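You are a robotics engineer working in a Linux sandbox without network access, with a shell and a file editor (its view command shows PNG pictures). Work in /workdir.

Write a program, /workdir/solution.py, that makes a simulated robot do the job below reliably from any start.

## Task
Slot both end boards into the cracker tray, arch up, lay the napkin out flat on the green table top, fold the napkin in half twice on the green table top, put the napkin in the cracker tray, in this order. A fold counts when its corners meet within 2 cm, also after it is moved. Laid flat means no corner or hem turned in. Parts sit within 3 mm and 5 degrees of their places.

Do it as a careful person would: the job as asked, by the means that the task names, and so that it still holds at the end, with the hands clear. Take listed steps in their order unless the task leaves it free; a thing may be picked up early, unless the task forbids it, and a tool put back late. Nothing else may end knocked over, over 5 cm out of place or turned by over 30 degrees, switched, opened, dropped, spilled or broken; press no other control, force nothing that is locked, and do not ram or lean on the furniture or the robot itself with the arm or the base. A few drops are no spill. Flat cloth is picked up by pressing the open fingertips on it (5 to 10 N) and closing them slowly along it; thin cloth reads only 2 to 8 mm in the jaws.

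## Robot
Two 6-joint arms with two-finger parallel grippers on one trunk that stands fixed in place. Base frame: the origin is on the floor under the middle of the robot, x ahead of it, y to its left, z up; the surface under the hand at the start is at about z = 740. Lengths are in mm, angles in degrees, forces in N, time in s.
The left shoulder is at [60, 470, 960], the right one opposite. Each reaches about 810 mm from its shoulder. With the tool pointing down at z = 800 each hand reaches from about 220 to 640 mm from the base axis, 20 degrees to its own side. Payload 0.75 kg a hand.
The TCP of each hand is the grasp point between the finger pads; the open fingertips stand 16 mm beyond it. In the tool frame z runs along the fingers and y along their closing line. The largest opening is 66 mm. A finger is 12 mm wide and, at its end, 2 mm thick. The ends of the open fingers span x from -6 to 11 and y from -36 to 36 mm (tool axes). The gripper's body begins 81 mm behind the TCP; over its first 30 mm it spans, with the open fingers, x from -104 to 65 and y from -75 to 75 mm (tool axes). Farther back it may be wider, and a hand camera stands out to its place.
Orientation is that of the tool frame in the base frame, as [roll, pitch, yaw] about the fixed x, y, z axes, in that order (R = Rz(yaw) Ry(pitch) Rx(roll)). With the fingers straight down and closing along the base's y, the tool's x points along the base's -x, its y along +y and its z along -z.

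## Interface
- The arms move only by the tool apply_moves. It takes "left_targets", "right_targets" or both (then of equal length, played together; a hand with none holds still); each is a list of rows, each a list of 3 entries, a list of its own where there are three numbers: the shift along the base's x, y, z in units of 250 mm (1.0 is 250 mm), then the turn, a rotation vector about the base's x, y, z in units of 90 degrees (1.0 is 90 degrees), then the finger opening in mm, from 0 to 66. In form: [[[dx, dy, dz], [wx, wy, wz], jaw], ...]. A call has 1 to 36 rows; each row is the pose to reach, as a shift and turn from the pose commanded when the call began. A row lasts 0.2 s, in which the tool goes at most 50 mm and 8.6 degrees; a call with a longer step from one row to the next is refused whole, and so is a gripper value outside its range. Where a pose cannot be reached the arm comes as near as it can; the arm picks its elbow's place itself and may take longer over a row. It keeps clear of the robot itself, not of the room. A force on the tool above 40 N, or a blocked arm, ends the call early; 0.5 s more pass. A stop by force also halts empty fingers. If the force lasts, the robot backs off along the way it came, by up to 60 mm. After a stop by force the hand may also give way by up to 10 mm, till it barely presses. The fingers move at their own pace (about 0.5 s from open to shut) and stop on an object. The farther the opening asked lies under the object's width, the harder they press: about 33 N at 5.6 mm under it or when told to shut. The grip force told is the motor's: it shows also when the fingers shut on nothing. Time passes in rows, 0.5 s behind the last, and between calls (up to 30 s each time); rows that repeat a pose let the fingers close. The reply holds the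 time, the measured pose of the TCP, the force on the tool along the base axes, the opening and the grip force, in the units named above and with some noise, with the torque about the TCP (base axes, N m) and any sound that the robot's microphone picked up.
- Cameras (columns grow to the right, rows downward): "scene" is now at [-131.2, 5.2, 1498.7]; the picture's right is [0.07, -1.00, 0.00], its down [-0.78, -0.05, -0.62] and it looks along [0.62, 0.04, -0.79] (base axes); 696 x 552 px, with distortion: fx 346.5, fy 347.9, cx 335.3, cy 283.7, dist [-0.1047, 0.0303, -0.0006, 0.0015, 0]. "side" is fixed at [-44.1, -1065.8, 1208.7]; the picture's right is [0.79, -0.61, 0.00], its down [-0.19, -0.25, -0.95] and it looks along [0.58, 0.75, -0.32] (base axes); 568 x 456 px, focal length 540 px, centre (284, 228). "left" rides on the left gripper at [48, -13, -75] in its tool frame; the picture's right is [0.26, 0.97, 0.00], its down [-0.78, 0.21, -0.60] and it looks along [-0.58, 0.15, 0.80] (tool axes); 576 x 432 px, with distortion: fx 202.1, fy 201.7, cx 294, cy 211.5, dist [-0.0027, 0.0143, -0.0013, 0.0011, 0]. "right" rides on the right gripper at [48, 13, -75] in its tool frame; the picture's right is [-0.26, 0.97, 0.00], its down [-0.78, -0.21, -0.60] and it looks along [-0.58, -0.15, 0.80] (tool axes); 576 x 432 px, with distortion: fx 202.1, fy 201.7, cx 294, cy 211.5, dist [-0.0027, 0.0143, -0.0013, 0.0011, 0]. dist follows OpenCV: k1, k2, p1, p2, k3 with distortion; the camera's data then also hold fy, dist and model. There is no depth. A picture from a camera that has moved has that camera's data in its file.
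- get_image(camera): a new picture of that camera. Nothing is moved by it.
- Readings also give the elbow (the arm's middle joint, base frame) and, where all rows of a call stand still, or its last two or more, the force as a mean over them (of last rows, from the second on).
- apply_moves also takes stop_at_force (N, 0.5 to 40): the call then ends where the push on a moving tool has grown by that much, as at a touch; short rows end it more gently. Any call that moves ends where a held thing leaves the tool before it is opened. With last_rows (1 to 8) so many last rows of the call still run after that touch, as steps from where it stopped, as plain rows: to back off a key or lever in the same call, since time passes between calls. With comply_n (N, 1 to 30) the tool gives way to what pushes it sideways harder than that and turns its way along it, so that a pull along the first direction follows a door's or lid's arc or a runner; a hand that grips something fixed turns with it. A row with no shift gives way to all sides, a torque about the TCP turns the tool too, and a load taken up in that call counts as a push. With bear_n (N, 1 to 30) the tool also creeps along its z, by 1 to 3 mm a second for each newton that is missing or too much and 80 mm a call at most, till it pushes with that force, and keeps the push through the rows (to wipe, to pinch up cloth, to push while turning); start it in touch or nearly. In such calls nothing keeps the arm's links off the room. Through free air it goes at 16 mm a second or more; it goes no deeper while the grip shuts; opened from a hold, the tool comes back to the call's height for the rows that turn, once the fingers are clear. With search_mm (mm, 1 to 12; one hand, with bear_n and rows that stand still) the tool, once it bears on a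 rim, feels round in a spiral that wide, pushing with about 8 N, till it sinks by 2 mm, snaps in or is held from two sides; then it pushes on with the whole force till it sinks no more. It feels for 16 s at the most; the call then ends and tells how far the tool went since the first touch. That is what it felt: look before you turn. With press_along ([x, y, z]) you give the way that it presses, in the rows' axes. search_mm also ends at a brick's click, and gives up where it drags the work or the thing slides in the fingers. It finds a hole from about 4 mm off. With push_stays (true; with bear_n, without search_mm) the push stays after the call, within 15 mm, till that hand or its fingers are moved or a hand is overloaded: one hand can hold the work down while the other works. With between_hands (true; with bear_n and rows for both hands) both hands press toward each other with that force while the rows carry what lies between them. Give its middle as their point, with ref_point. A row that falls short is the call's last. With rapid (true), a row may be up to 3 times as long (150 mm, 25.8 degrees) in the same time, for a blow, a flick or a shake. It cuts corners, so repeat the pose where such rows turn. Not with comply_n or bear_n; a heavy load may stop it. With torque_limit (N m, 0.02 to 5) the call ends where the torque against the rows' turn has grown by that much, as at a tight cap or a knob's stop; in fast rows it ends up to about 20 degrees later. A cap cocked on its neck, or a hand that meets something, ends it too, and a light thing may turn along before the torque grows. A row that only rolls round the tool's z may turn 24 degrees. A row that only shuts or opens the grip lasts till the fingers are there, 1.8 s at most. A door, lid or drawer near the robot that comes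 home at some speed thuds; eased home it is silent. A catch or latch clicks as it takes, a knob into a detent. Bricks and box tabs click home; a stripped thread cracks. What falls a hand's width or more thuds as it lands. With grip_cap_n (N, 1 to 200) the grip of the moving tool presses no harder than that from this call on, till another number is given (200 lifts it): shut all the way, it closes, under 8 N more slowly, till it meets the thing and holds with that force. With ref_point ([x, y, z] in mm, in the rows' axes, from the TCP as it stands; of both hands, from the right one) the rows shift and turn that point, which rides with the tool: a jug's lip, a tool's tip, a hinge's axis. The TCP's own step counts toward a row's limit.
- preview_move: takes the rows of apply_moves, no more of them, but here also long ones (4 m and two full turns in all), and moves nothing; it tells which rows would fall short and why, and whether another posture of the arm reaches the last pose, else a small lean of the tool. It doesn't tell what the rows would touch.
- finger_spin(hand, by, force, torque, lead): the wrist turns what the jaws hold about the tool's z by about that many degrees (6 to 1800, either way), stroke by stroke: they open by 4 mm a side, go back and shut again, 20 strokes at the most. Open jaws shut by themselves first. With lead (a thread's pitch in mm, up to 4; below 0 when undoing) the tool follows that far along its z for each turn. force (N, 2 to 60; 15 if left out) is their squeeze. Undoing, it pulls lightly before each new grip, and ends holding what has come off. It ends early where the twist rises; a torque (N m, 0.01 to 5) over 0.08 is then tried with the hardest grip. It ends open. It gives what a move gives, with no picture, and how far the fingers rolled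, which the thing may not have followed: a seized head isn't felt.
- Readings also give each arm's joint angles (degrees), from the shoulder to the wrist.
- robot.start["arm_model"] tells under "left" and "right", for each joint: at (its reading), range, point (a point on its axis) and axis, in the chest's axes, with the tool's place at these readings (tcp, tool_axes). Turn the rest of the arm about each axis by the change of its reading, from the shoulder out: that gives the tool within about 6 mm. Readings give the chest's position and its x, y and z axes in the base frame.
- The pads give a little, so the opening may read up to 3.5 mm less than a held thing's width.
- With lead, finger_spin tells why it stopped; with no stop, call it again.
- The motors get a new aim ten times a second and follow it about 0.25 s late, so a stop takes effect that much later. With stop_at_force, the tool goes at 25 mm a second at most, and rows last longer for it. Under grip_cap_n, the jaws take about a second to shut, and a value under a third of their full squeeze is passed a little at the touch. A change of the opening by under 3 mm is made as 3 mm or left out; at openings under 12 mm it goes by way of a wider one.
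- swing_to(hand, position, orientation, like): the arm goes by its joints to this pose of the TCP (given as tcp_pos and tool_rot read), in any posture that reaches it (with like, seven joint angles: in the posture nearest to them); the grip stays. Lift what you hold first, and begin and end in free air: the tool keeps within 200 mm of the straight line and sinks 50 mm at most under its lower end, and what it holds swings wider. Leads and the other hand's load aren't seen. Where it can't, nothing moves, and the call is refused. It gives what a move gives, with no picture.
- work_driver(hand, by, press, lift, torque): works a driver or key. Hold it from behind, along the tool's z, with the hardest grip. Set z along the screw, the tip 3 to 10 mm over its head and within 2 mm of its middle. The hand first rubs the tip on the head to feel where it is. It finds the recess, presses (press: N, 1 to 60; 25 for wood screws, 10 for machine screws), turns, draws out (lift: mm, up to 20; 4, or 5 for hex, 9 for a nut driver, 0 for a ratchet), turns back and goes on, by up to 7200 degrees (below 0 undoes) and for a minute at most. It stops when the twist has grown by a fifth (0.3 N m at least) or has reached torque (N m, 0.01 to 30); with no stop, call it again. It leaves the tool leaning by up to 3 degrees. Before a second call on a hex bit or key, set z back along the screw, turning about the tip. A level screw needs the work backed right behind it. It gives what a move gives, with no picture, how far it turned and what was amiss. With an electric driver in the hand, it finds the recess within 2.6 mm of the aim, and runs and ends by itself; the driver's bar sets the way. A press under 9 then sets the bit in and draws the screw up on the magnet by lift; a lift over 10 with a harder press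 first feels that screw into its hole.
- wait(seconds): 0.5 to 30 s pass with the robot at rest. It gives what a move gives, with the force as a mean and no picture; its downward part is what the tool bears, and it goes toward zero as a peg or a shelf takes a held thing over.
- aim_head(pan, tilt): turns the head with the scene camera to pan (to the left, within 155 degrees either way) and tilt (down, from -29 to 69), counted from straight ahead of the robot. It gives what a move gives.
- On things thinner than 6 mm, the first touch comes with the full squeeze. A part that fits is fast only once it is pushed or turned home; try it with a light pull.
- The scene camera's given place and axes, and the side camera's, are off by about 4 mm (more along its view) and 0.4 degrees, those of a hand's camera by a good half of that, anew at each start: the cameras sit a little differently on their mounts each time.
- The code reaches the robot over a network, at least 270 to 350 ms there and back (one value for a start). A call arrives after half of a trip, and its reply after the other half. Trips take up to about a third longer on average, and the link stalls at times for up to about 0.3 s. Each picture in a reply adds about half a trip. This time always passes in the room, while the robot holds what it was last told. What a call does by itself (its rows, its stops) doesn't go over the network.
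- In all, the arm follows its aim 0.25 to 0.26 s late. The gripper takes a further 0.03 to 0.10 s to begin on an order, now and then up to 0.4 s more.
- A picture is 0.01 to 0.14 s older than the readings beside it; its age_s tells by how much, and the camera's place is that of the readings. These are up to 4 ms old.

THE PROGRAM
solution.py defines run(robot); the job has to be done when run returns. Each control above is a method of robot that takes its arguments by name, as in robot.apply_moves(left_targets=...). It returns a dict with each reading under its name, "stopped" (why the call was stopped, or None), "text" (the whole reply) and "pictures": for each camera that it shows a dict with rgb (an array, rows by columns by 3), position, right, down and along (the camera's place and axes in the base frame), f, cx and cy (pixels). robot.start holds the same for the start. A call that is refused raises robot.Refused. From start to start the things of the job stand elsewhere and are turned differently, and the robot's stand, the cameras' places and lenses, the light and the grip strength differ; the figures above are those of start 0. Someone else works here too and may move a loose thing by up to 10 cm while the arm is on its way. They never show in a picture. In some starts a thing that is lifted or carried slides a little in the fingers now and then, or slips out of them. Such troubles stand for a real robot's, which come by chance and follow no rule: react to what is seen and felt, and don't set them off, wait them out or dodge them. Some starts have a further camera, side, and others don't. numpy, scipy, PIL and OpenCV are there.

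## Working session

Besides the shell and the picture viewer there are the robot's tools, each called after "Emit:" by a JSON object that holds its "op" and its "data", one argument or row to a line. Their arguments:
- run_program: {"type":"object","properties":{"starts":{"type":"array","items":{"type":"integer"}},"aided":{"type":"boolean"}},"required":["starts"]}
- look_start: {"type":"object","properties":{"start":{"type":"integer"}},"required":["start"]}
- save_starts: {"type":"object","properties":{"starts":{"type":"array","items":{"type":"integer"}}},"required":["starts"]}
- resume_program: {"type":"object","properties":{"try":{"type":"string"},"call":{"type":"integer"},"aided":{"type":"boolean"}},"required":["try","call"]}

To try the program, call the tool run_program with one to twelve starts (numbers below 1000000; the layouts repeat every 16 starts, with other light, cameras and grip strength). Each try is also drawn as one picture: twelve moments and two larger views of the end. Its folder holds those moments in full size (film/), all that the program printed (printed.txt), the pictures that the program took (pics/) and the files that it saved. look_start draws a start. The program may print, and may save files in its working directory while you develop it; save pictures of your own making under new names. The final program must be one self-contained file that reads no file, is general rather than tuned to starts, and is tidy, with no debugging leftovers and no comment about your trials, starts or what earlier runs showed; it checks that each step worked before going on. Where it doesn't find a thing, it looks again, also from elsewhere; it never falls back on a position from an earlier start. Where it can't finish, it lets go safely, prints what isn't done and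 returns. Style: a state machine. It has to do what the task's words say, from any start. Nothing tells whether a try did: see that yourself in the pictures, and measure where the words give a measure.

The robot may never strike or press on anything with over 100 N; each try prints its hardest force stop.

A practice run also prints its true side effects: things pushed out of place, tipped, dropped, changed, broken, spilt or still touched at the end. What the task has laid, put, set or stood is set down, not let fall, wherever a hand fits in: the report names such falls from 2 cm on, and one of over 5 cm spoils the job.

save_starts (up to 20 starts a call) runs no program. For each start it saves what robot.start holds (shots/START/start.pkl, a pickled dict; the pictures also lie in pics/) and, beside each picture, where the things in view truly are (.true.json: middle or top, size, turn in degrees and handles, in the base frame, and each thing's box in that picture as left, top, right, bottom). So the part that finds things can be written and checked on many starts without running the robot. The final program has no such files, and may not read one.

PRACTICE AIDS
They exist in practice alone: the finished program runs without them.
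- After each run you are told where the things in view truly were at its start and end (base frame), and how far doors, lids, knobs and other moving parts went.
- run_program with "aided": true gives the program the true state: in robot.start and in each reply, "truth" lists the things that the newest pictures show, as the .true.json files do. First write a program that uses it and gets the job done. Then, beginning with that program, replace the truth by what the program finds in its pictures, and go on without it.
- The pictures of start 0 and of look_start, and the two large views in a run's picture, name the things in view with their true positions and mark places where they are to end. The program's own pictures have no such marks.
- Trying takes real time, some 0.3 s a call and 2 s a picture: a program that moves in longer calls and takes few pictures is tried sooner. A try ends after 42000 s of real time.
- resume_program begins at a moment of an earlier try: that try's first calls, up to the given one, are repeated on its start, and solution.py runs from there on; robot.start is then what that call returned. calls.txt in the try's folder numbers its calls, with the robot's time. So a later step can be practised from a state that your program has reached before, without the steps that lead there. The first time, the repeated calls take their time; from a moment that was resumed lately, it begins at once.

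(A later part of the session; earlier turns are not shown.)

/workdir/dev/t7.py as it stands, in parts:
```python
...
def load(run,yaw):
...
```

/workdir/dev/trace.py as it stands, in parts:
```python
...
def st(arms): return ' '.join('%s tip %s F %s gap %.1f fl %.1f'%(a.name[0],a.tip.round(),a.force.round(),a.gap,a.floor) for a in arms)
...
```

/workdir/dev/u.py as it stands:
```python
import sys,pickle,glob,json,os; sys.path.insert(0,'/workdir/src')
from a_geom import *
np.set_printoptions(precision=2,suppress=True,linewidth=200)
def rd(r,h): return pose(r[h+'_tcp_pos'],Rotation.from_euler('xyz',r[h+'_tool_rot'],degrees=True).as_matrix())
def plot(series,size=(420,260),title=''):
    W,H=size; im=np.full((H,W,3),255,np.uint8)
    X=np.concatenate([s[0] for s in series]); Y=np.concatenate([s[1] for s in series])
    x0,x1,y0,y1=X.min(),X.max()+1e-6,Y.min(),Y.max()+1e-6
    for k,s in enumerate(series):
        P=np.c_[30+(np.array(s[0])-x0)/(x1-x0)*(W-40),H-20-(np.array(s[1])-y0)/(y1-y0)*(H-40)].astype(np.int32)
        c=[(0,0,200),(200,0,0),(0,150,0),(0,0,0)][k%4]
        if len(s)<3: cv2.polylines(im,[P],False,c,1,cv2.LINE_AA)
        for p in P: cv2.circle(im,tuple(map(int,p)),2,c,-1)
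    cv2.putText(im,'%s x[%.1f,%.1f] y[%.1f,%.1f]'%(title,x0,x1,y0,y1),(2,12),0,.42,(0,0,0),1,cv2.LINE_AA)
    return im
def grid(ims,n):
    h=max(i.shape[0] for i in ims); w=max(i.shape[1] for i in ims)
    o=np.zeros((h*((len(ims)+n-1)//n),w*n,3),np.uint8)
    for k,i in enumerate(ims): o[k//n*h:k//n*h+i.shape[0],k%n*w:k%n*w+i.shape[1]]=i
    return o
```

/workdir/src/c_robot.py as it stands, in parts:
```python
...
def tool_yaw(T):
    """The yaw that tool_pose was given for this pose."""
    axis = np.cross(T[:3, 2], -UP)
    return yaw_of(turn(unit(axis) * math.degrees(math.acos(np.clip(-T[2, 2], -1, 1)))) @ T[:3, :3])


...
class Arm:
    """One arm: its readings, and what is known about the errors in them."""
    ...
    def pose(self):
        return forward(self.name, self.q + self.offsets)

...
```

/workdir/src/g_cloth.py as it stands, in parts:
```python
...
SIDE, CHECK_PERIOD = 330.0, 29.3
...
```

View /workdir/v/a.png

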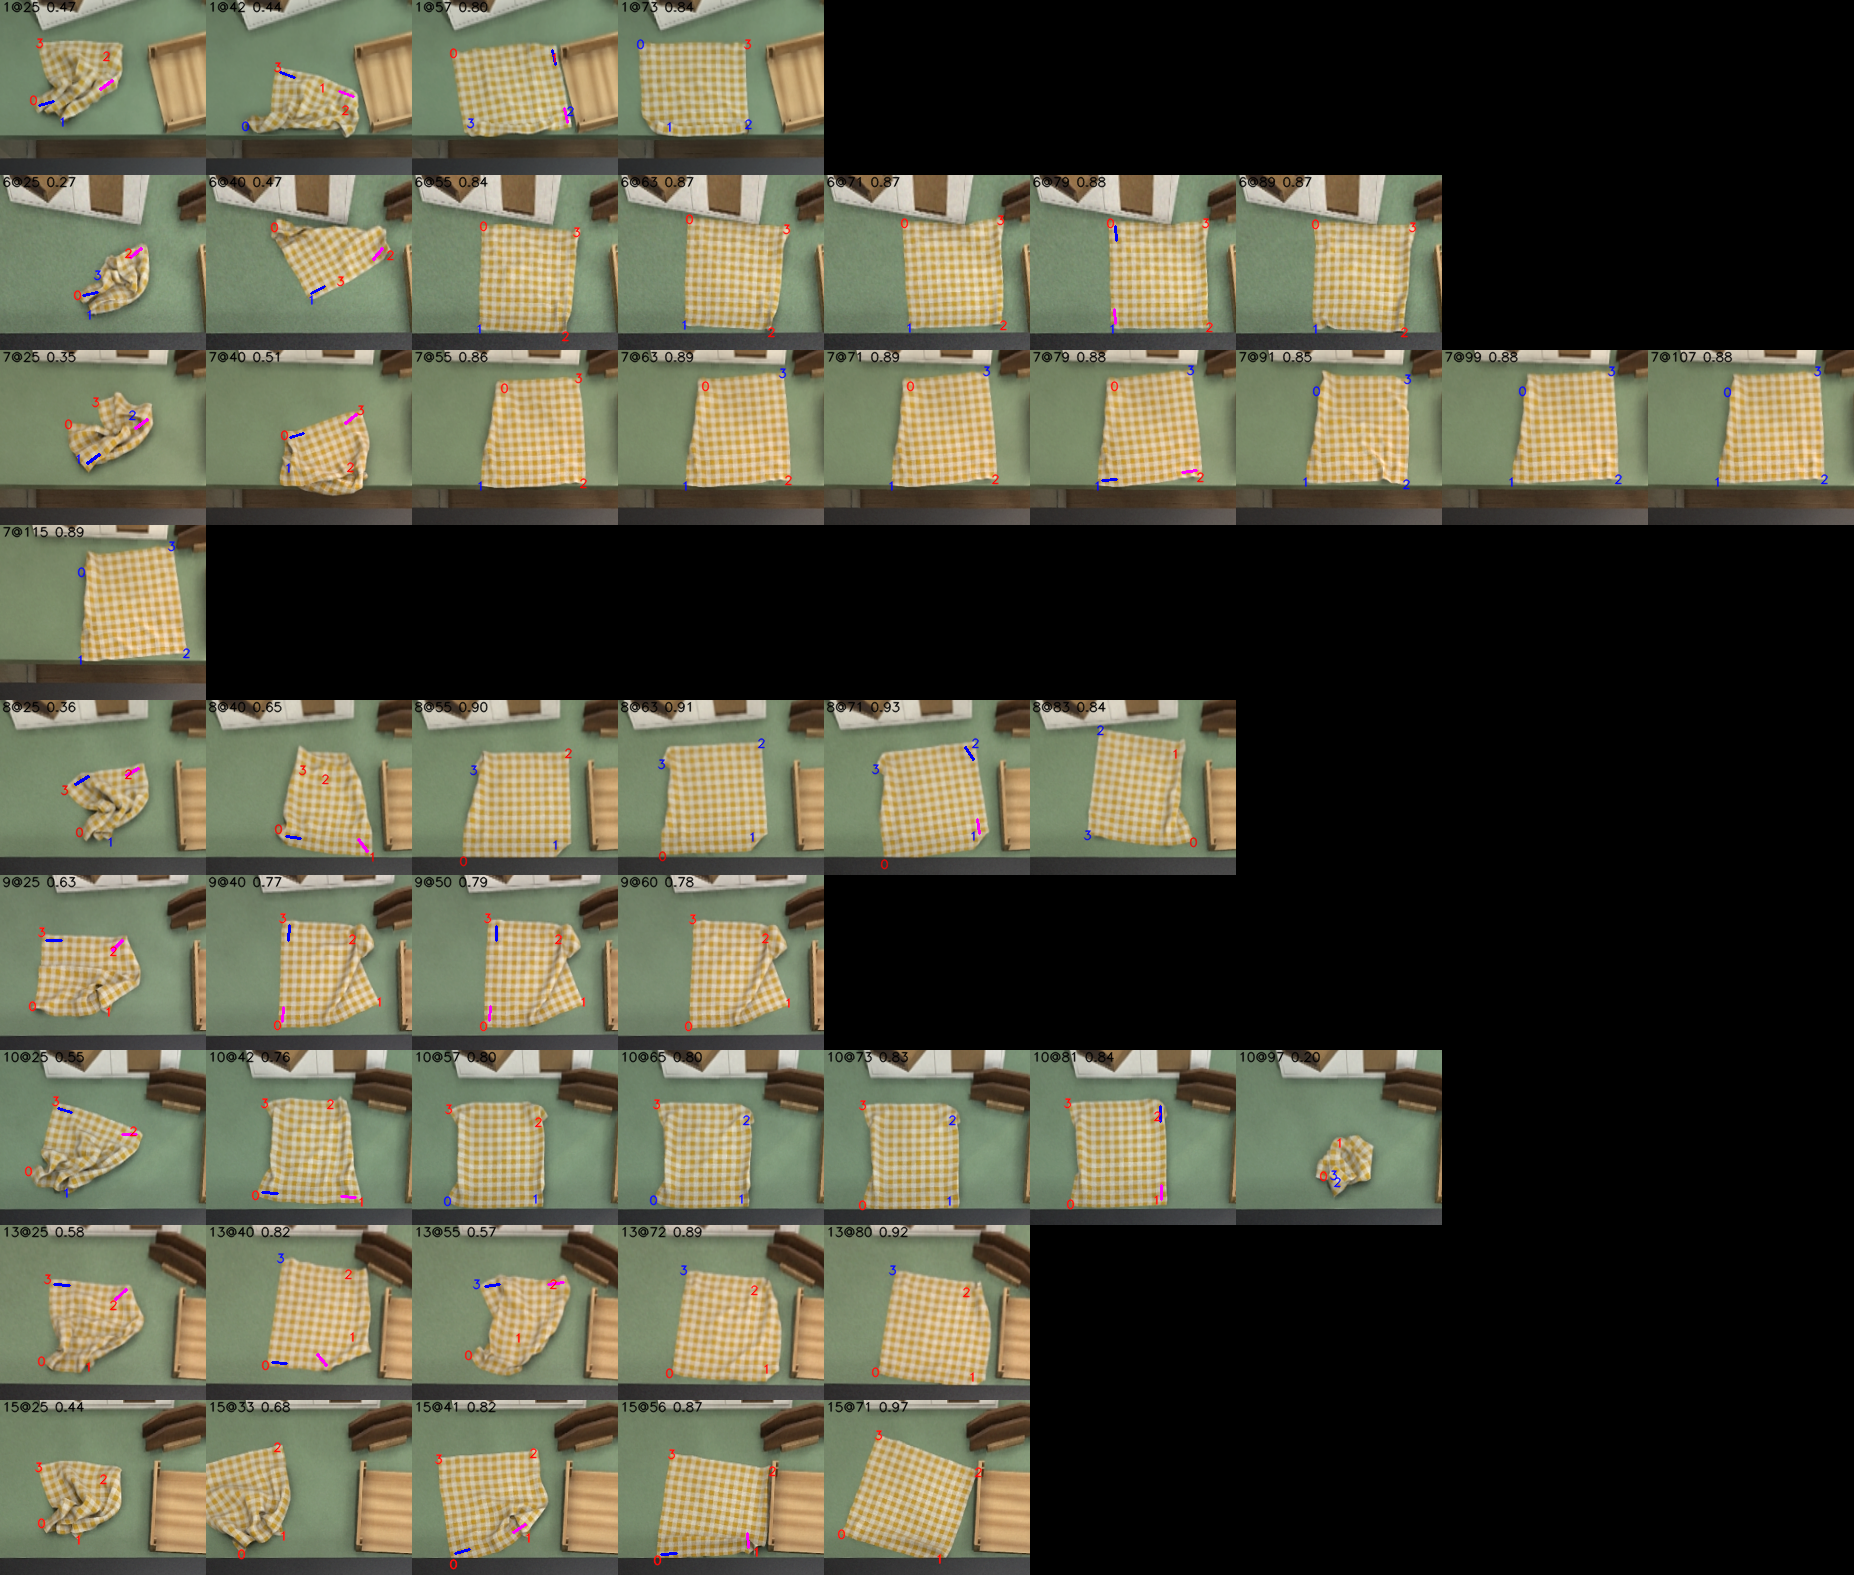

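```bash
cd /workdir
cd dev; cat > t38.py <<'E'
from v import *
run=sys.argv[1]
for d in sorted(glob.glob('/workdir/runs/%s_start*'%run),key=lambda d:int(d.split('start')[1])):
    L=pickle.load(open(d+'/log.pkl','rb')); st=pickle.load(open(d+'/state_16.pkl','rb'))
    print(d.split('start')[1],'offs',st['arms']['left'][0].round(1),st['arms']['right'][0].round(1))
    for k,e in enumerate(L):
        if e[0]=='apply_moves' and e[1].get('bear_n',0)>=12:
            out=''
            for h in ('left','right'):
                if h+'_targets' not in e[1]: continue
                a=Arm(h,L[k-1][2]); b=Arm(h,e[2]); a.offsets=b.offsets=st['arms'][h][0]
                tilt=lambda x:math.degrees(math.asin(x.pose[2,1]))
                tq=lambda r:np.array(r[h+'_ft_torque'])@b.pose[:3,0]
                if b.gap<1.3 or len(sys.argv)>2: out+=' | %s yaw %4.0f lean %2.0f tilt %.1f>%.1f tq %.2f>%.2f gap %.1f'%(h[0],tool_yaw(a.pose),math.degrees(math.acos(-a.pose[2,2])),tilt(a),tilt(b),tq(L[k-1][2]),tq(e[2]),b.gap)+' MISS'*(b.gap<1.3)
            if out: print('  ',k,out)
E
python3 t38.py 024 all | cut -c1-150
```

```text
0 offs [ 0.  -0.  -0.1  0.2  0.1 -4.6] [-0.2 -0.1  0.   0.7 -0.8 -0.2]
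   29  | l yaw -169 lean  0 tilt 0.1>-0.8 tq -0.02>-0.04 gap 1.7 | r yaw -148 lean 35 tilt 0.1>0.4 tq -0.05>0.02 gap 1.7
   44  | l yaw  178 lean  0 tilt 0.1>-0.4 tq -0.02>-0.05 gap 2.7 | r yaw  177 lean  0 tilt 0.4>1.0 tq 0.07>0.01 gap 1.7
   80  | l yaw  173 lean 30 tilt -0.1>-0.7 tq -0.07>0.04 gap 1.9 | r yaw -165 lean 30 tilt 0.2>0.6 tq 0.05>0.03 gap 0.0 MISS
   82  | r yaw -164 lean 33 tilt 0.8>1.0 tq 0.06>0.04 gap 0.0 MISS
1 offs [-0.5  0.1  0.   1.2 -1.5  1.4] [-0.2  0.1 -0.2  0.9 -0.8  4.7]
   30  | l yaw -163 lean  0 tilt 0.0>-0.4 tq 0.00>0.03 gap 2.0 | r yaw   39 lean 40 tilt -0.2>-0.5 tq -0.06>-0.00 gap 2.0
   46  | l yaw  162 lean  0 tilt 0.1>-0.3 tq 0.00>-0.12 gap 2.2 | r yaw  162 lean 30 tilt 0.1>1.2 tq 0.12>-0.01 gap 1.7
   61  | l yaw  -78 lean 41 tilt -0.3>-1.7 tq -0.07>0.02 gap 6.4 | r yaw  -78 lean 15 tilt -0.1>-1.0 tq -0.05>0.01 gap 1.7
2 offs [-0.8  0.4 -0.4  4.3  2.7  1.7] [ 1.5  0.1 -0.3 -2.  -0.9 -3.2]
   29  | l yaw  172 lean  0 tilt 0.1>-1.3 tq -0.04>-0.00 gap 4.7 | r yaw -144 lean 35 tilt -0.2>0.5 tq -0.02>0.07 gap 5.0
   44  | l yaw  123 lean  6 tilt 0.1>1.4 tq -0.01>0.04 gap 6.1 | r yaw  124 lean 15 tilt 0.1>1.5 tq 0.02>0.11 gap 0.0 MISS
   46  | r yaw  123 lean 16 tilt 1.7>2.2 tq 0.16>0.07 gap 3.2
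   86  | l yaw -173 lean 26 tilt -0.5>-0.2 tq -0.20>-0.06 gap 0.0 MISS | r yaw   29 lean 40 tilt 0.1>-0.3 tq -0.04>-0.04 gap 1.8
   88  | l yaw -172 lean 26 tilt -0.2>-0.5 tq -0.01>-0.13 gap 0.0 MISS
3 offs [-0.6  0.3 -0.  -0.2 -3.2 -1. ] [-0.8 -0.1 -0.   0.2  0.4  0.4]
   29  | l yaw  160 lean 15 tilt -0.0>-0.1 tq -0.04>0.04 gap 7.2 | r yaw -155 lean 30 tilt -0.4>0.6 tq 0.02>0.04 gap 2.0
   44  | l yaw   97 lean  5 tilt 0.3>2.5 tq 0.12>0.07 gap 0.0 MISS | r yaw -105 lean 30 tilt -0.5>-0.4 tq -0.01>-0.01 gap 1.8
   46  | l yaw   97 lean  8 tilt 2.9>2.8 tq 0.16>0.05 gap 0.0 MISS
   54  | l yaw -175 lean  0 tilt 0.1>-0.8 tq -0.02>0.03 gap 5.6 | r yaw  141 lean  5 tilt -0.2>1.0 tq 0.04>0.18 gap 1.8
4 offs [-0.2  0.1 -0.1  0.1 -1.8  1.9] [ 1.7  0.1 -0.1 -4.3 -2.1  2.2]
   29  | l yaw -147 lean  0 tilt -0.0>-1.6 tq -0.09>-0.08 gap 3.3 | r yaw -147 lean 30 tilt -0.0>0.6 tq 0.02>0.05 gap 3.0
   44  | l yaw -176 lean  1 tilt -0.2>-0.5 tq -0.08>-0.05 gap 1.8 | r yaw -154 lean 30 tilt -0.2>1.0 tq 0.01>0.10 gap 3.0
   59  | l yaw -178 lean  5 tilt 0.3>-0.4 tq -0.07>0.05 gap 6.0 | r yaw -178 lean  1 tilt 0.1>1.0 tq 0.07>-0.03 gap 2.4
6 offs [-0.1 -0.   0.2  2.1  0.   0. ] [-1.  -0.3  0.1  4.3 -1.7  1.8]
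   29  | l yaw -165 lean  0 tilt -0.1>-1.4 tq -0.06>0.62 gap 2.9 | r yaw -143 lean 25 tilt -0.1>0.3 tq 0.03>-0.51 gap 2.5
   44  | l yaw   30 lean  0 tilt -0.0>1.1 tq 0.07>0.04 gap 2.3 | r yaw -128 lean  0 tilt 0.2>-0.6 tq 0.08>0.01 gap 7.4
   83  | l yaw   92 lean 10 tilt 0.1>2.3 tq 0.05>0.09 gap 0.0 MISS | r yaw  -88 lean 35 tilt -0.1>-1.1 tq 0.04>-0.06 gap 1.9
   85  | l yaw   92 lean 12 tilt 2.8>2.3 tq 0.41>0.10 gap 0.0 MISS
7 offs [ 0.8 -0.1  0.2 -2.  -0.1  1.9] [ 0.6 -0.1 -0.1 -2.4  0.2 -1.8]
   29  | l yaw   36 lean  0 tilt 0.3>0.7 tq 0.08>-0.41 gap 4.5 | r yaw -144 lean 20 tilt -0.0>-0.2 tq -0.03>-0.56 gap 2.4
   44  | l yaw -164 lean  1 tilt 0.3>-1.4 tq -0.07>-0.02 gap 5.9 | r yaw -142 lean 25 tilt 0.1>0.4 tq 0.00>0.08 gap 2.1
   83  | l yaw -175 lean  0 tilt 0.4>-0.4 tq -0.02>0.00 gap 2.4 | r yaw -175 lean  0 tilt -0.4>0.7 tq 0.03>0.14 gap 5.6
8 offs [ 0.7 -0.  -0.  -1.7 -1.3  1.6] [-0.4 -0.3 -0.2  1.7 -1.2  2.9]
   29  | l yaw   30 lean  0 tilt 0.1>1.3 tq 0.01>0.10 gap 2.2 | r yaw -150 lean 35 tilt -0.3>0.5 tq 0.03>-0.04 gap 6.2
   44  | l yaw  172 lean  0 tilt -0.2>-0.5 tq -0.04>-0.05 gap 4.6 | r yaw  -53 lean  0 tilt 0.0>-1.1 tq -0.05>-0.04 gap 2.0
   75  | l yaw  121 lean 40 tilt -0.1>1.2 tq 0.03>0.04 gap 1.8 | r yaw  -81 lean  0 tilt 0.2>-0.6 tq -0.02>-0.14 gap 1.8
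9 offs [ 0.6  0.3 -0.3 -1.3  2.1  1. ] [ 3.   0.   0.1 -7.8 -0.2  2. ]
   29  | l yaw -180 lean  0 tilt 0.1>-0.1 tq 0.02>-0.00 gap 8.5 | r yaw -135 lean 40 tilt -0.0>0.4 tq -0.08>0.02 gap 1.7
   44  | l yaw  -92 lean  5 tilt -0.1>-2.1 tq 0.02>-0.03 gap 0.0 MISS | r yaw  -92 lean 40 tilt -0.4>-1.1 tq -0.09>0.00 gap 0.7 MISS
   46  | l yaw  -92 lean  7 tilt -2.7>-2.2 tq -0.19>-0.05 gap 1.0 MISS | r yaw  -93 lean 43 tilt -0.8>-1.0 tq -0.10>0.09 gap 0.0 MISS
   54  | l yaw   88 lean 10 tilt -0.1>2.5 tq -0.02>0.13 gap 0.0 MISS | r yaw  -92 lean 40 tilt -0.1>-1.0 tq -0.06>0.06 gap 4.1
   56  | l yaw   89 lean 12 tilt 2.8>2.7 tq 0.22>0.16 gap 0.0 MISS
10 offs [ 0.5 -0.1  0.1 -0.4  0.9 -8.5] [ 0.3 -0.2  0.1 -0.8 -0.4  0.1]
   30  | l yaw  161 lean  0 tilt 0.1>0.1 tq -0.06>0.01 gap 1.9 | r yaw    3 lean 35 tilt 0.1>-1.0 tq 0.01>-0.13 gap 2.3
   46  | l yaw  177 lean  0 tilt 0.5>-0.6 tq -0.07>0.00 gap 3.0 | r yaw  177 lean  0 tilt -0.0>1.0 tq 0.04>0.03 gap 2.7
   85  | l yaw  -90 lean 25 tilt 0.1>-2.3 tq 0.07>-0.03 gap 4.2 | r yaw  -90 lean  0 tilt 0.1>-0.2 tq -0.00>-0.07 gap 2.7
13 offs [ 0.5 -0.4 -0.2 -4.3 -0.4 -2.2] [ 1.9  0.1  0.1 -7.2  1.8 -2.6]
   29  | l yaw  176 lean  0 tilt -0.1>-0.8 tq -0.15>-0.06 gap 2.2 | r yaw -139 lean 40 tilt 0.0>0.6 tq 0.05>0.09 gap 1.6
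   44  | l yaw  174 lean  5 tilt -0.0>-0.6 tq -0.01>-0.08 gap 1.8 | r yaw  -51 lean 35 tilt 0.2>-1.0 tq 0.07>-0.14 gap 1.8
   60  | l yaw -174 lean  5 tilt -0.1>-0.7 tq -0.10>0.11 gap 1.6 | r yaw    6 lean 35 tilt -0.2>-1.2 tq -0.04>-0.07 gap 1.6
15 offs [ 0.6 -0.8  0.6 -1.4 -1.3 -1.1] [ 0.2 -0.  -0.2  0.5 -1.6  0.6]
   45  | l yaw -165 lean  5 tilt -0.2>-0.2 tq -0.14>-0.07 gap 1.7 | r yaw -144 lean 20 tilt -0.1>0.8 tq 0.03>0.09 gap 1.7
   60  | l yaw -178 lean  5 tilt -0.0>-0.2 tq -0.02>0.03 gap 2.6 | r yaw  -89 lean  0 tilt -0.1>-0.6 tq -0.05>-0.09 gap 8.6
```

```bash
cd /workdir; wc -l src/*.py dev/*.py; cat build.sh
```

```text
   122 src/a_geom.py
   286 src/b_fit.py
   241 src/c_robot.py
   204 src/d_survey.py
   177 src/e_reach.py
   210 src/f_boards.py
   124 src/g_cloth.py
   302 src/h_plans.py
   116 src/i_hands.py
   217 src/j_job.py
    50 dev/base0.py
    74 dev/common.py
     9 dev/dry.py
    24 dev/dummy.py
    34 dev/e1.py
    26 dev/e10.py
    22 dev/e11.py
     2 dev/e12.py
     3 dev/e13.py
    16 dev/e14.py
    12 dev/e15.py
    61 dev/e2.py
    23 dev/e3.py
    12 dev/e4.py
    10 dev/e5.py
    10 dev/e6.py
    22 dev/e7.py
    13 dev/e8.py
    11 dev/e9.py
    49 dev/harness.py
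     9 dev/m.py
     7 dev/m2.py
    18 dev/models0.py
    31 dev/mv.py
    29 dev/t1.py
     8 dev/t10.py
    15 dev/t11.py
    16 dev/t12.py
    13 dev/t13.py
     9 dev/t14.py
    15 dev/t15.py
    13 dev/t16.py
    14 dev/t17.py
     8 dev/t18.py
    15 dev/t19.py
    16 dev/t2.py
    12 dev/t20.py
     9 dev/t21.py
    11 dev/t22.py
    40 dev/t23.py
     7 dev/t24.py
    10 dev/t25.py
     9 dev/t26.py
     6 dev/t27.py
     4 dev/t28.py
     9 dev/t29.py
    14 dev/t3.py
    14 dev/t30.py
     8 dev/t31.py
     8 dev/t32.py
    19 dev/t33.py
    16 dev/t34.py
    13 dev/t35.py
    16 dev/t36.py
    20 dev/t37.py
    15 dev/t38.py
    21 dev/t4.py
    17 dev/t5.py
    41 dev/t6.py
    35 dev/t7.py
    44 dev/t8.py
    12 dev/t9.py
    70 dev/trace.py
     6 dev/tx.py
    20 dev/u.py
    54 dev/v.py
  3298 total
#!/bin/bash
# build.sh            -> final program;  build.sh dev/x.py ... -> with harness and experiment
cd /workdir
if [ $# -eq 0 ]; then cat src/[a-z]_*.py > solution.py; else cat src/[a-z]_*.py dev/harness.py "$@" > solution.py; fi
python3 -m py_compile solution.py && rm -rf __pycache__; wc -l solution.py
```

```bash
cd /workdir; cat src/a_geom.py src/c_robot.py
```

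```text
"""Assembles the cracker tray, lays the napkin flat, folds it twice and puts it in the tray."""
import itertools
import math

import cv2
import numpy as np
from scipy import ndimage, optimize, spatial
from scipy.spatial.transform import Rotation

# ---------------------------------------------------------------- geometry (mm, degrees)

TABLE_Z = 740.0
UP = np.array([0.0, 0.0, 1.0])


def unit(v):
    v = np.asarray(v, float)
    return v / max(np.linalg.norm(v), 1e-9)


def heading(angle):
    """Level unit vector at this angle from the base's x."""
    return np.array([math.cos(math.radians(angle)), math.sin(math.radians(angle)), 0.0])


def bearing(v):
    return math.degrees(math.atan2(v[1], v[0]))


def wrap(angle, period=360.0):
    return (angle + period / 2) % period - period / 2


def turn(vector):
    """Rotation matrix of a rotation vector."""
    return cv2.Rodrigues(np.radians(np.asarray(vector, float)))[0]


def turn_vector(matrix):
    return Rotation.from_matrix(matrix).as_rotvec(degrees=True)


def rot_x(angle):
    c, s = math.cos(math.radians(angle)), math.sin(math.radians(angle))
    return np.array([[1, 0, 0], [0, c, -s], [0, s, c]])


def rot_y(angle):
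    c, s = math.cos(math.radians(angle)), math.sin(math.radians(angle))
    return np.array([[c, 0, s], [0, 1, 0], [-s, 0, c]])


def rot_z(angle):
    c, s = math.cos(math.radians(angle)), math.sin(math.radians(angle))
    return np.array([[c, -s, 0], [s, c, 0], [0, 0, 1]])


def pose(position=(0, 0, 0), rotation=None):
    out = np.eye(4)
    out[:3, 3] = position
    if rotation is not None:
        out[:3, :3] = rotation
    return out


def inverse(T):
    return pose(-T[:3, :3].T @ T[:3, 3], T[:3, :3].T)


def apply(T, points):
    return np.asarray(points, float) @ T[:3, :3].T + T[:3, 3]


def shifted(T, shift):
    return pose(T[:3, 3] + shift, T[:3, :3])


def blend(A, B, part):
    """The pose this part of the way from A to B."""
    swing = turn_vector(B[:3, :3] @ A[:3, :3].T)
    return pose(A[:3, 3] + part * (B[:3, 3] - A[:3, 3]), turn(part * swing) @ A[:3, :3])


def apart(A, B):
    """Distance and angle between two poses."""
    return np.linalg.norm(A[:3, 3] - B[:3, 3]), np.linalg.norm(turn_vector(A[:3, :3] @ B[:3, :3].T))


def yaw_of(T):
    return bearing(T[:3, 0])


# ---------------------------------------------------------------- arm kinematics

SHOULDER = {"left": np.array([60.0, 470.0, 960.0]), "right": np.array([60.0, -470.0, 960.0])}
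UPPER_ARM = np.array([60.0, 0.0, 300.0])
FOREARM, WRIST_TO_TCP, TIP = 300.0, 199.7, 16.0
JOINT_LOW = np.array([-175.0, -104.0, 14.0, -175.0, -105.0, -175.0])
JOINT_HIGH = np.array([175.0, 70.0, 178.0, 175.0, 126.0, 175.0])


def forward(hand, q):
    upper = rot_z(q[0]) @ rot_y(q[1])
    fore = upper @ rot_y(q[2])
    tool = fore @ rot_z(q[3]) @ rot_y(q[4]) @ rot_z(q[5])
    return pose(SHOULDER[hand] + upper @ UPPER_ARM + FOREARM * fore[:, 2] + WRIST_TO_TCP * tool[:, 2], tool)


def joints_for(hand, T):
    """Joint angles (elbow up, wrist unflipped) for a tool pose, or None beyond the arm's length."""
    wrist = T[:3, 3] - WRIST_TO_TCP * T[:3, 2] - SHOULDER[hand]
    upper, crank = np.linalg.norm(UPPER_ARM), math.degrees(math.atan2(UPPER_ARM[0], UPPER_ARM[2]))
    cosine = (wrist @ wrist - upper ** 2 - FOREARM ** 2) / (2 * upper * FOREARM)
    if abs(cosine) > 1:
        return None
    bend = math.acos(cosine)
    rise = math.atan2(math.hypot(wrist[0], wrist[1]), wrist[2]) - math.atan2(
        FOREARM * math.sin(bend), upper + FOREARM * cosine)
    q = [bearing(wrist), math.degrees(rise) - crank, math.degrees(bend) + crank]
    M = (rot_z(q[0]) @ rot_y(q[1] + q[2])).T @ T[:3, :3]
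    return np.array(q + [bearing(M[:, 2]), math.degrees(math.acos(np.clip(M[2, 2], -1, 1))),
                         bearing([-M[2, 0], M[2, 1]])])


# ---------------------------------------------------------------- the robot

class Setback(Exception):
    """A step did not work out; the state machine looks again and decides what to do."""


JOINT_AXES = (2, 1, 1, 2, 1, 2)
PAD_X = 4.2
CAMERA_AT = np.array([48.0, 0.0, -75.0])
BLADE = np.vstack([box([-1.0, 9.4], [0.0, 0.8], [TIP]),
                   [[-17.2, 4.4, -30], [22.5, 4.4, -30], [-13.0, 20.0, -30], [17.4, 23.5, -30]]])
FINGER_COVER = [np.vstack([box([-1, 10], [0, 2], [TIP]), box([-25], [6, 12], [-54]),
                           box([22], [4, 24], [-32]), box([24], [4, 30], [-62])]),
                np.vstack([box([-25, 22], [6, 58], [-70, -40]), box([31], [8, 44], [-70, -46])])]
HAND_COVER = [box([-35, 65], [-78, 78], [-125, -68]), box([-110, 40], [-35, 35], [-215, -100])]


def command_for(q, side):
    """What the soft joints must be told so as to stand at q, on this side (-1 to 1) of their dead bands."""
    upper = rot_y(q[1])
    fore = upper @ rot_y(q[2])
    levers = np.array([upper[0] @ UPPER_ARM, FOREARM * fore[0, 2],
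                       WRIST_TO_TCP * (fore @ rot_z(q[3]) @ rot_y(q[4]))[0, 2]]) / FOREARM
    shoulder, elbow = levers @ [1.0, 0.7, 0.3], levers @ [0.0, 1.0, 0.45]
    return q - [0, shoulder, 0.68 * elbow, 0, 0, 0] + side * [0.25, 0.18 + 0.43 * abs(shoulder), 0.5, 0.15, 0.22, 0.2]


def finger_parts(parts, gap):
    return [(part + [0, gap / 2, 0]) * [1, side, 1] for side in (1, -1) for part in parts]


def tool_pose(point, yaw, lean=0.0, toward=None):
    """The tool with its x toward the bearing yaw and its fingers leaning toward another (or the same) bearing."""
    toward = yaw if toward is None else toward
    return pose(point, turn(-heading(toward + 90) * lean) @ rot_z(yaw + 180) @ rot_y(180))


def tool_yaw(T):
    """The yaw that tool_pose was given for this pose."""
    axis = np.cross(T[:3, 2], -UP)
    return yaw_of(turn(unit(axis) * math.degrees(math.acos(np.clip(-T[2, 2], -1, 1)))) @ T[:3, :3])


def viewing_pose(target, eye, yaw, slant=0.0):
    """The tool with its camera at eye and the target this many degrees off the fingers' line, toward the tool's -x."""
    start = tool_pose((0, 0, 0), yaw, -slant, yaw + 180)[:3, :3]
    have, want = start @ rot_y(-slant)[:, 2], unit(np.asarray(target) - eye)
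    rotation = turn(unit(np.cross(have, want)) * math.degrees(math.acos(np.clip(have @ want, -1, 1)))) @ start
    return pose(eye - rotation @ CAMERA_AT, rotation)


def camera_pose(picture):
    u, _, v = np.linalg.svd(np.column_stack([picture["right"], picture["down"], picture["along"]]))
    return pose(picture["position"], u @ v)


class Arm:
    """One arm: its readings, and what is known about the errors in them."""

    def __init__(self, name, reply):
        self.name, self.jaw = name, 66.0
        self.offsets, self.mount = np.zeros(6), np.eye(4)
        self.side, self.floor = np.zeros(6), 0.0
        self.read(reply)

    def read(self, reply):
        rotation = Rotation.from_euler("xyz", reply[self.name + "_tool_rot"], degrees=True).as_matrix()
        self.reading = pose(reply[self.name + "_tcp_pos"], rotation)
        self.gap, self.force = reply[self.name + "_finger_gap"], np.array(reply[self.name + "_force"], float)
        told = np.delete(reply[self.name + "_joint angles"], 2) * ([-1, 1, 1, -1, 1, -1] if self.name == "left" else 1)
        exact = joints_for(self.name, self.reading)
        self.q = exact if exact is not None and np.abs(exact - told).max() < 1.5 else told

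    @property
    def pose(self):
        return forward(self.name, self.q + self.offsets)

    @property
    def tip(self):
        return apply(self.pose, [PAD_X, 0, TIP])

    def joints(self, T):
        q = joints_for(self.name, T)
        if q is None:
            raise Setback(f"a pose is out of the {self.name} arm's reach")
        return q - self.offsets

    def slack(self, T):
        """Degrees left to the nearest joint's end or the wrist's straight posture; below 0 out of reach."""
        q = joints_for(self.name, T)
        if q is None:
            return -90.0
        q = q - self.offsets
        return min(np.min(q - JOINT_LOW), np.min(JOINT_HIGH - q), q[4] - 8.0)

    def nearest(self, T):
        """This pose, leaning outward as much as it takes to bring it within reach."""
        axis = -heading(bearing(T[:3, 3] - SHOULDER[self.name]) + 90)
        leaning = (pose(T[:3, 3], turn(axis * lean) @ T[:3, :3]) for lean in (0, 4, 8, -8, 14, -14, 22, 32))
        return next((P for P in leaning if self.slack(P) > 1), T)

    def route(self, A, B):
        """Poses from A to B that turn about the vertical, the way that the wrist allows."""
        a, b = self.joints(A), self.joints(B)
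        likely = (b - a) @ [1, 0, 0, -0.5, 0, -1]
        swing, poses = likely + wrap(tool_yaw(B) - tool_yaw(A) - likely), [A]
        for part in (0.2, 0.4, 0.6, 0.8):
            T = blend(A @ pose(rotation=A[:3, :3].T @ rot_z(part * swing) @ A[:3, :3]),
                      B @ pose(rotation=B[:3, :3].T @ rot_z((part - 1) * swing) @ B[:3, :3]), part)
            inward, plain = heading(bearing(SHOULDER[self.name] - T[:3, 3])), a + part * (b - a)
            nearer = (shifted(T, inward * step) for step in (0, 15, 30, 60, 90))
            poses.append(next((P for P in nearer if self.slack(P) > 1 and np.abs(self.joints(P) - plain).max() < 60),
                              forward(self.name, plain + self.offsets)))
        return poses + [B]

    def covers(self):
        """Convex hulls round the arm's links, in the base frame."""
        q = self.q + self.offsets
        upper = pose(SHOULDER[self.name], rot_z(q[0]) @ rot_y(q[1]))
        fore = upper @ pose(UPPER_ARM, rot_y(q[2]))
        return ([apply(upper, box([-35, 35], [-55, 55], [-60, 330])),
                 apply(fore, box([-35, 35], [-50, 50], [-90, 130])), apply(fore, box([-38, 38], [-35, 35], [130, 330]))]
                + [apply(self.pose, part) for part in HAND_COVER + finger_parts(FINGER_COVER, self.gap)])


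class Rig:
    """Moves the arms to true poses and takes pictures with calibrated cameras."""

    def __init__(self, robot):
        self.robot = robot
        self.left, self.right = Arm("left", robot.start), Arm("right", robot.start)
        self.head_error, self.head_doubt = np.eye(4), (5.0, 0.4)

    def call(self, control, **arguments):
        try:
            reply = getattr(self.robot, control)(**arguments)
        except self.robot.Refused as refusal:
            raise Setback(f"{control} was refused: {refusal}") from None
        if "left_tcp_pos" in reply:
            self.left.read(reply)
            self.right.read(reply)
        return reply

    def look(self, arm=None, shift=1.0, twist=0.4):
        """A picture from an arm's camera, or from the scene camera."""
        name = "scene" if arm is None else arm.name
        picture = self.call("get_image", camera=name)["pictures"][name]
        if arm is None:
            shot = Shot(picture, Frame(camera_pose(picture) @ self.head_error, Play(*self.head_doubt)))
        else:
            hand = Frame(arm.pose, Play(shift, twist))
            shot = Shot(picture, Frame(inverse(arm.reading) @ camera_pose(picture) @ arm.mount, parent=hand))
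            shot.hand = hand
            for part in finger_parts(FINGER_COVER, arm.gap):
                shot.hide(apply(arm.pose, part), 3)
        for other in (self.left, self.right):
            for part in other.covers() if other is not arm else ():
                shot.hide(part, 2)
        shot.trim_hidden()
        return shot

    def play(self, tracks, **options):
        """Runs one call of rows (joint angles, opening) per arm, each joint led through its dead band."""
        arguments, sides = {}, {}
        for arm, rows in tracks.items():
            start, side, last, targets = forward(arm.name, command_for(arm.q, arm.side)), arm.side, arm.q, []
            for q, jaw in rows:
                push = np.clip(np.abs(q - last) / 0.08 - 0.5, 0, 1)
                side, last = side + push * (np.sign(q - last) - side), np.where(push > 0, q, last)
                T = forward(arm.name, command_for(q, side))
                targets.append([((T[:3, 3] - start[:3, 3]) / 250).tolist(),
                                (turn_vector(T[:3, :3] @ start[:3, :3].T) / 90).tolist(), float(jaw)])
            arguments[arm.name + "_targets"], sides[arm], arm.jaw = targets, side, rows[-1][1]
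        reply = self.call("apply_moves", **arguments, **options)
        for arm, side in sides.items():
            arm.side = side
        return reply

    def run_joints(self, tracks, **options):
        count = len(next(iter(tracks.values())))
        for first in range(0, count, 36):
            reply = self.play({arm: rows[first:first + 36] for arm, rows in tracks.items()}, **options)
            if reply["stopped"]:
                break
        return reply

    def move(self, paths, jaw=None, speed=170.0, hold=0, by_joints=False, **options):
        """Moves arms together along paths of true poses, at this many mm a second at most."""
        paths = {arm: [arm.pose] + (path if isinstance(path, list) else [path]) for arm, path in paths.items()}
        tracks = {arm: [] for arm in paths}
        for leg in range(1, len(next(iter(paths.values())))):
            curves = {arm: self.curve(arm, *path[leg - 1:leg + 1], by_joints) for arm, path in paths.items()}
            count = max(self.row_count(arm, curve, speed) for arm, curve in curves.items())
            for arm, curve in curves.items():
                opening = arm.jaw if jaw is None else jaw.get(arm, arm.jaw) if isinstance(jaw, dict) else jaw
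                tracks[arm] += [(curve((k + 1) / count), opening) for k in range(count)]
        return self.run_joints({arm: rows + rows[-1:] * hold for arm, rows in tracks.items()}, **options)

    @staticmethod
    def curve(arm, A, B, by_joints):
        if by_joints:
            a, b = arm.joints(A), arm.joints(B)
            return lambda part: a + part * (b - a)
        return lambda part: arm.joints(blend(A, B, part))

    @staticmethod
    def row_count(arm, curve, speed):
        poses = [forward(arm.name, curve(part)) for part in np.linspace(0, 1, 7)]
        length, angle = 6 * np.max([apart(a, b) for a, b in zip(poses, poses[1:])], axis=0)
        return max(math.ceil(length / min(speed * 0.2, 36.0)), math.ceil(angle / 6.2), 1)

    def settle(self, goals, within=1.5, tries=2):
        """Corrects the arms until they stand this close to their goals."""
        for _ in range(tries):
            off = {arm: T for arm, T in goals.items() if np.dot(apart(arm.pose, T), [1.0, 1.5]) > within}
            if off:
                self.move(off, speed=80)

    def travel(self, goals, jaw=None, height=900.0):
        """Takes arms to poses by way of a safe height."""
        paths = {}
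        for arm, goal in goals.items():
            paths[arm] = arm.route(*(self.raised(arm, T, height) for T in (arm.pose, goal))) + [goal]
        reply = self.move(paths, jaw, by_joints=True)
        for arm, goal in goals.items():
            if reply["stopped"] or apart(arm.pose, goal)[0] > 30:
                raise Setback(f"the {arm.name} arm did not arrive")

    @staticmethod
    def raised(arm, T, height):
        for part in (1.0, 0.75, 0.5, 0.25):
            higher = shifted(T, UP * part * max(height - T[2, 3], 0))
            if arm.slack(higher) > 0:
                return higher
        return T

    def grip(self, arms, jaw, **options):
        """Opens or shuts the fingers where the hands stand."""
        return self.play({arm: [(arm.q, jaw)] * 2 for arm in arms}, **options)
```

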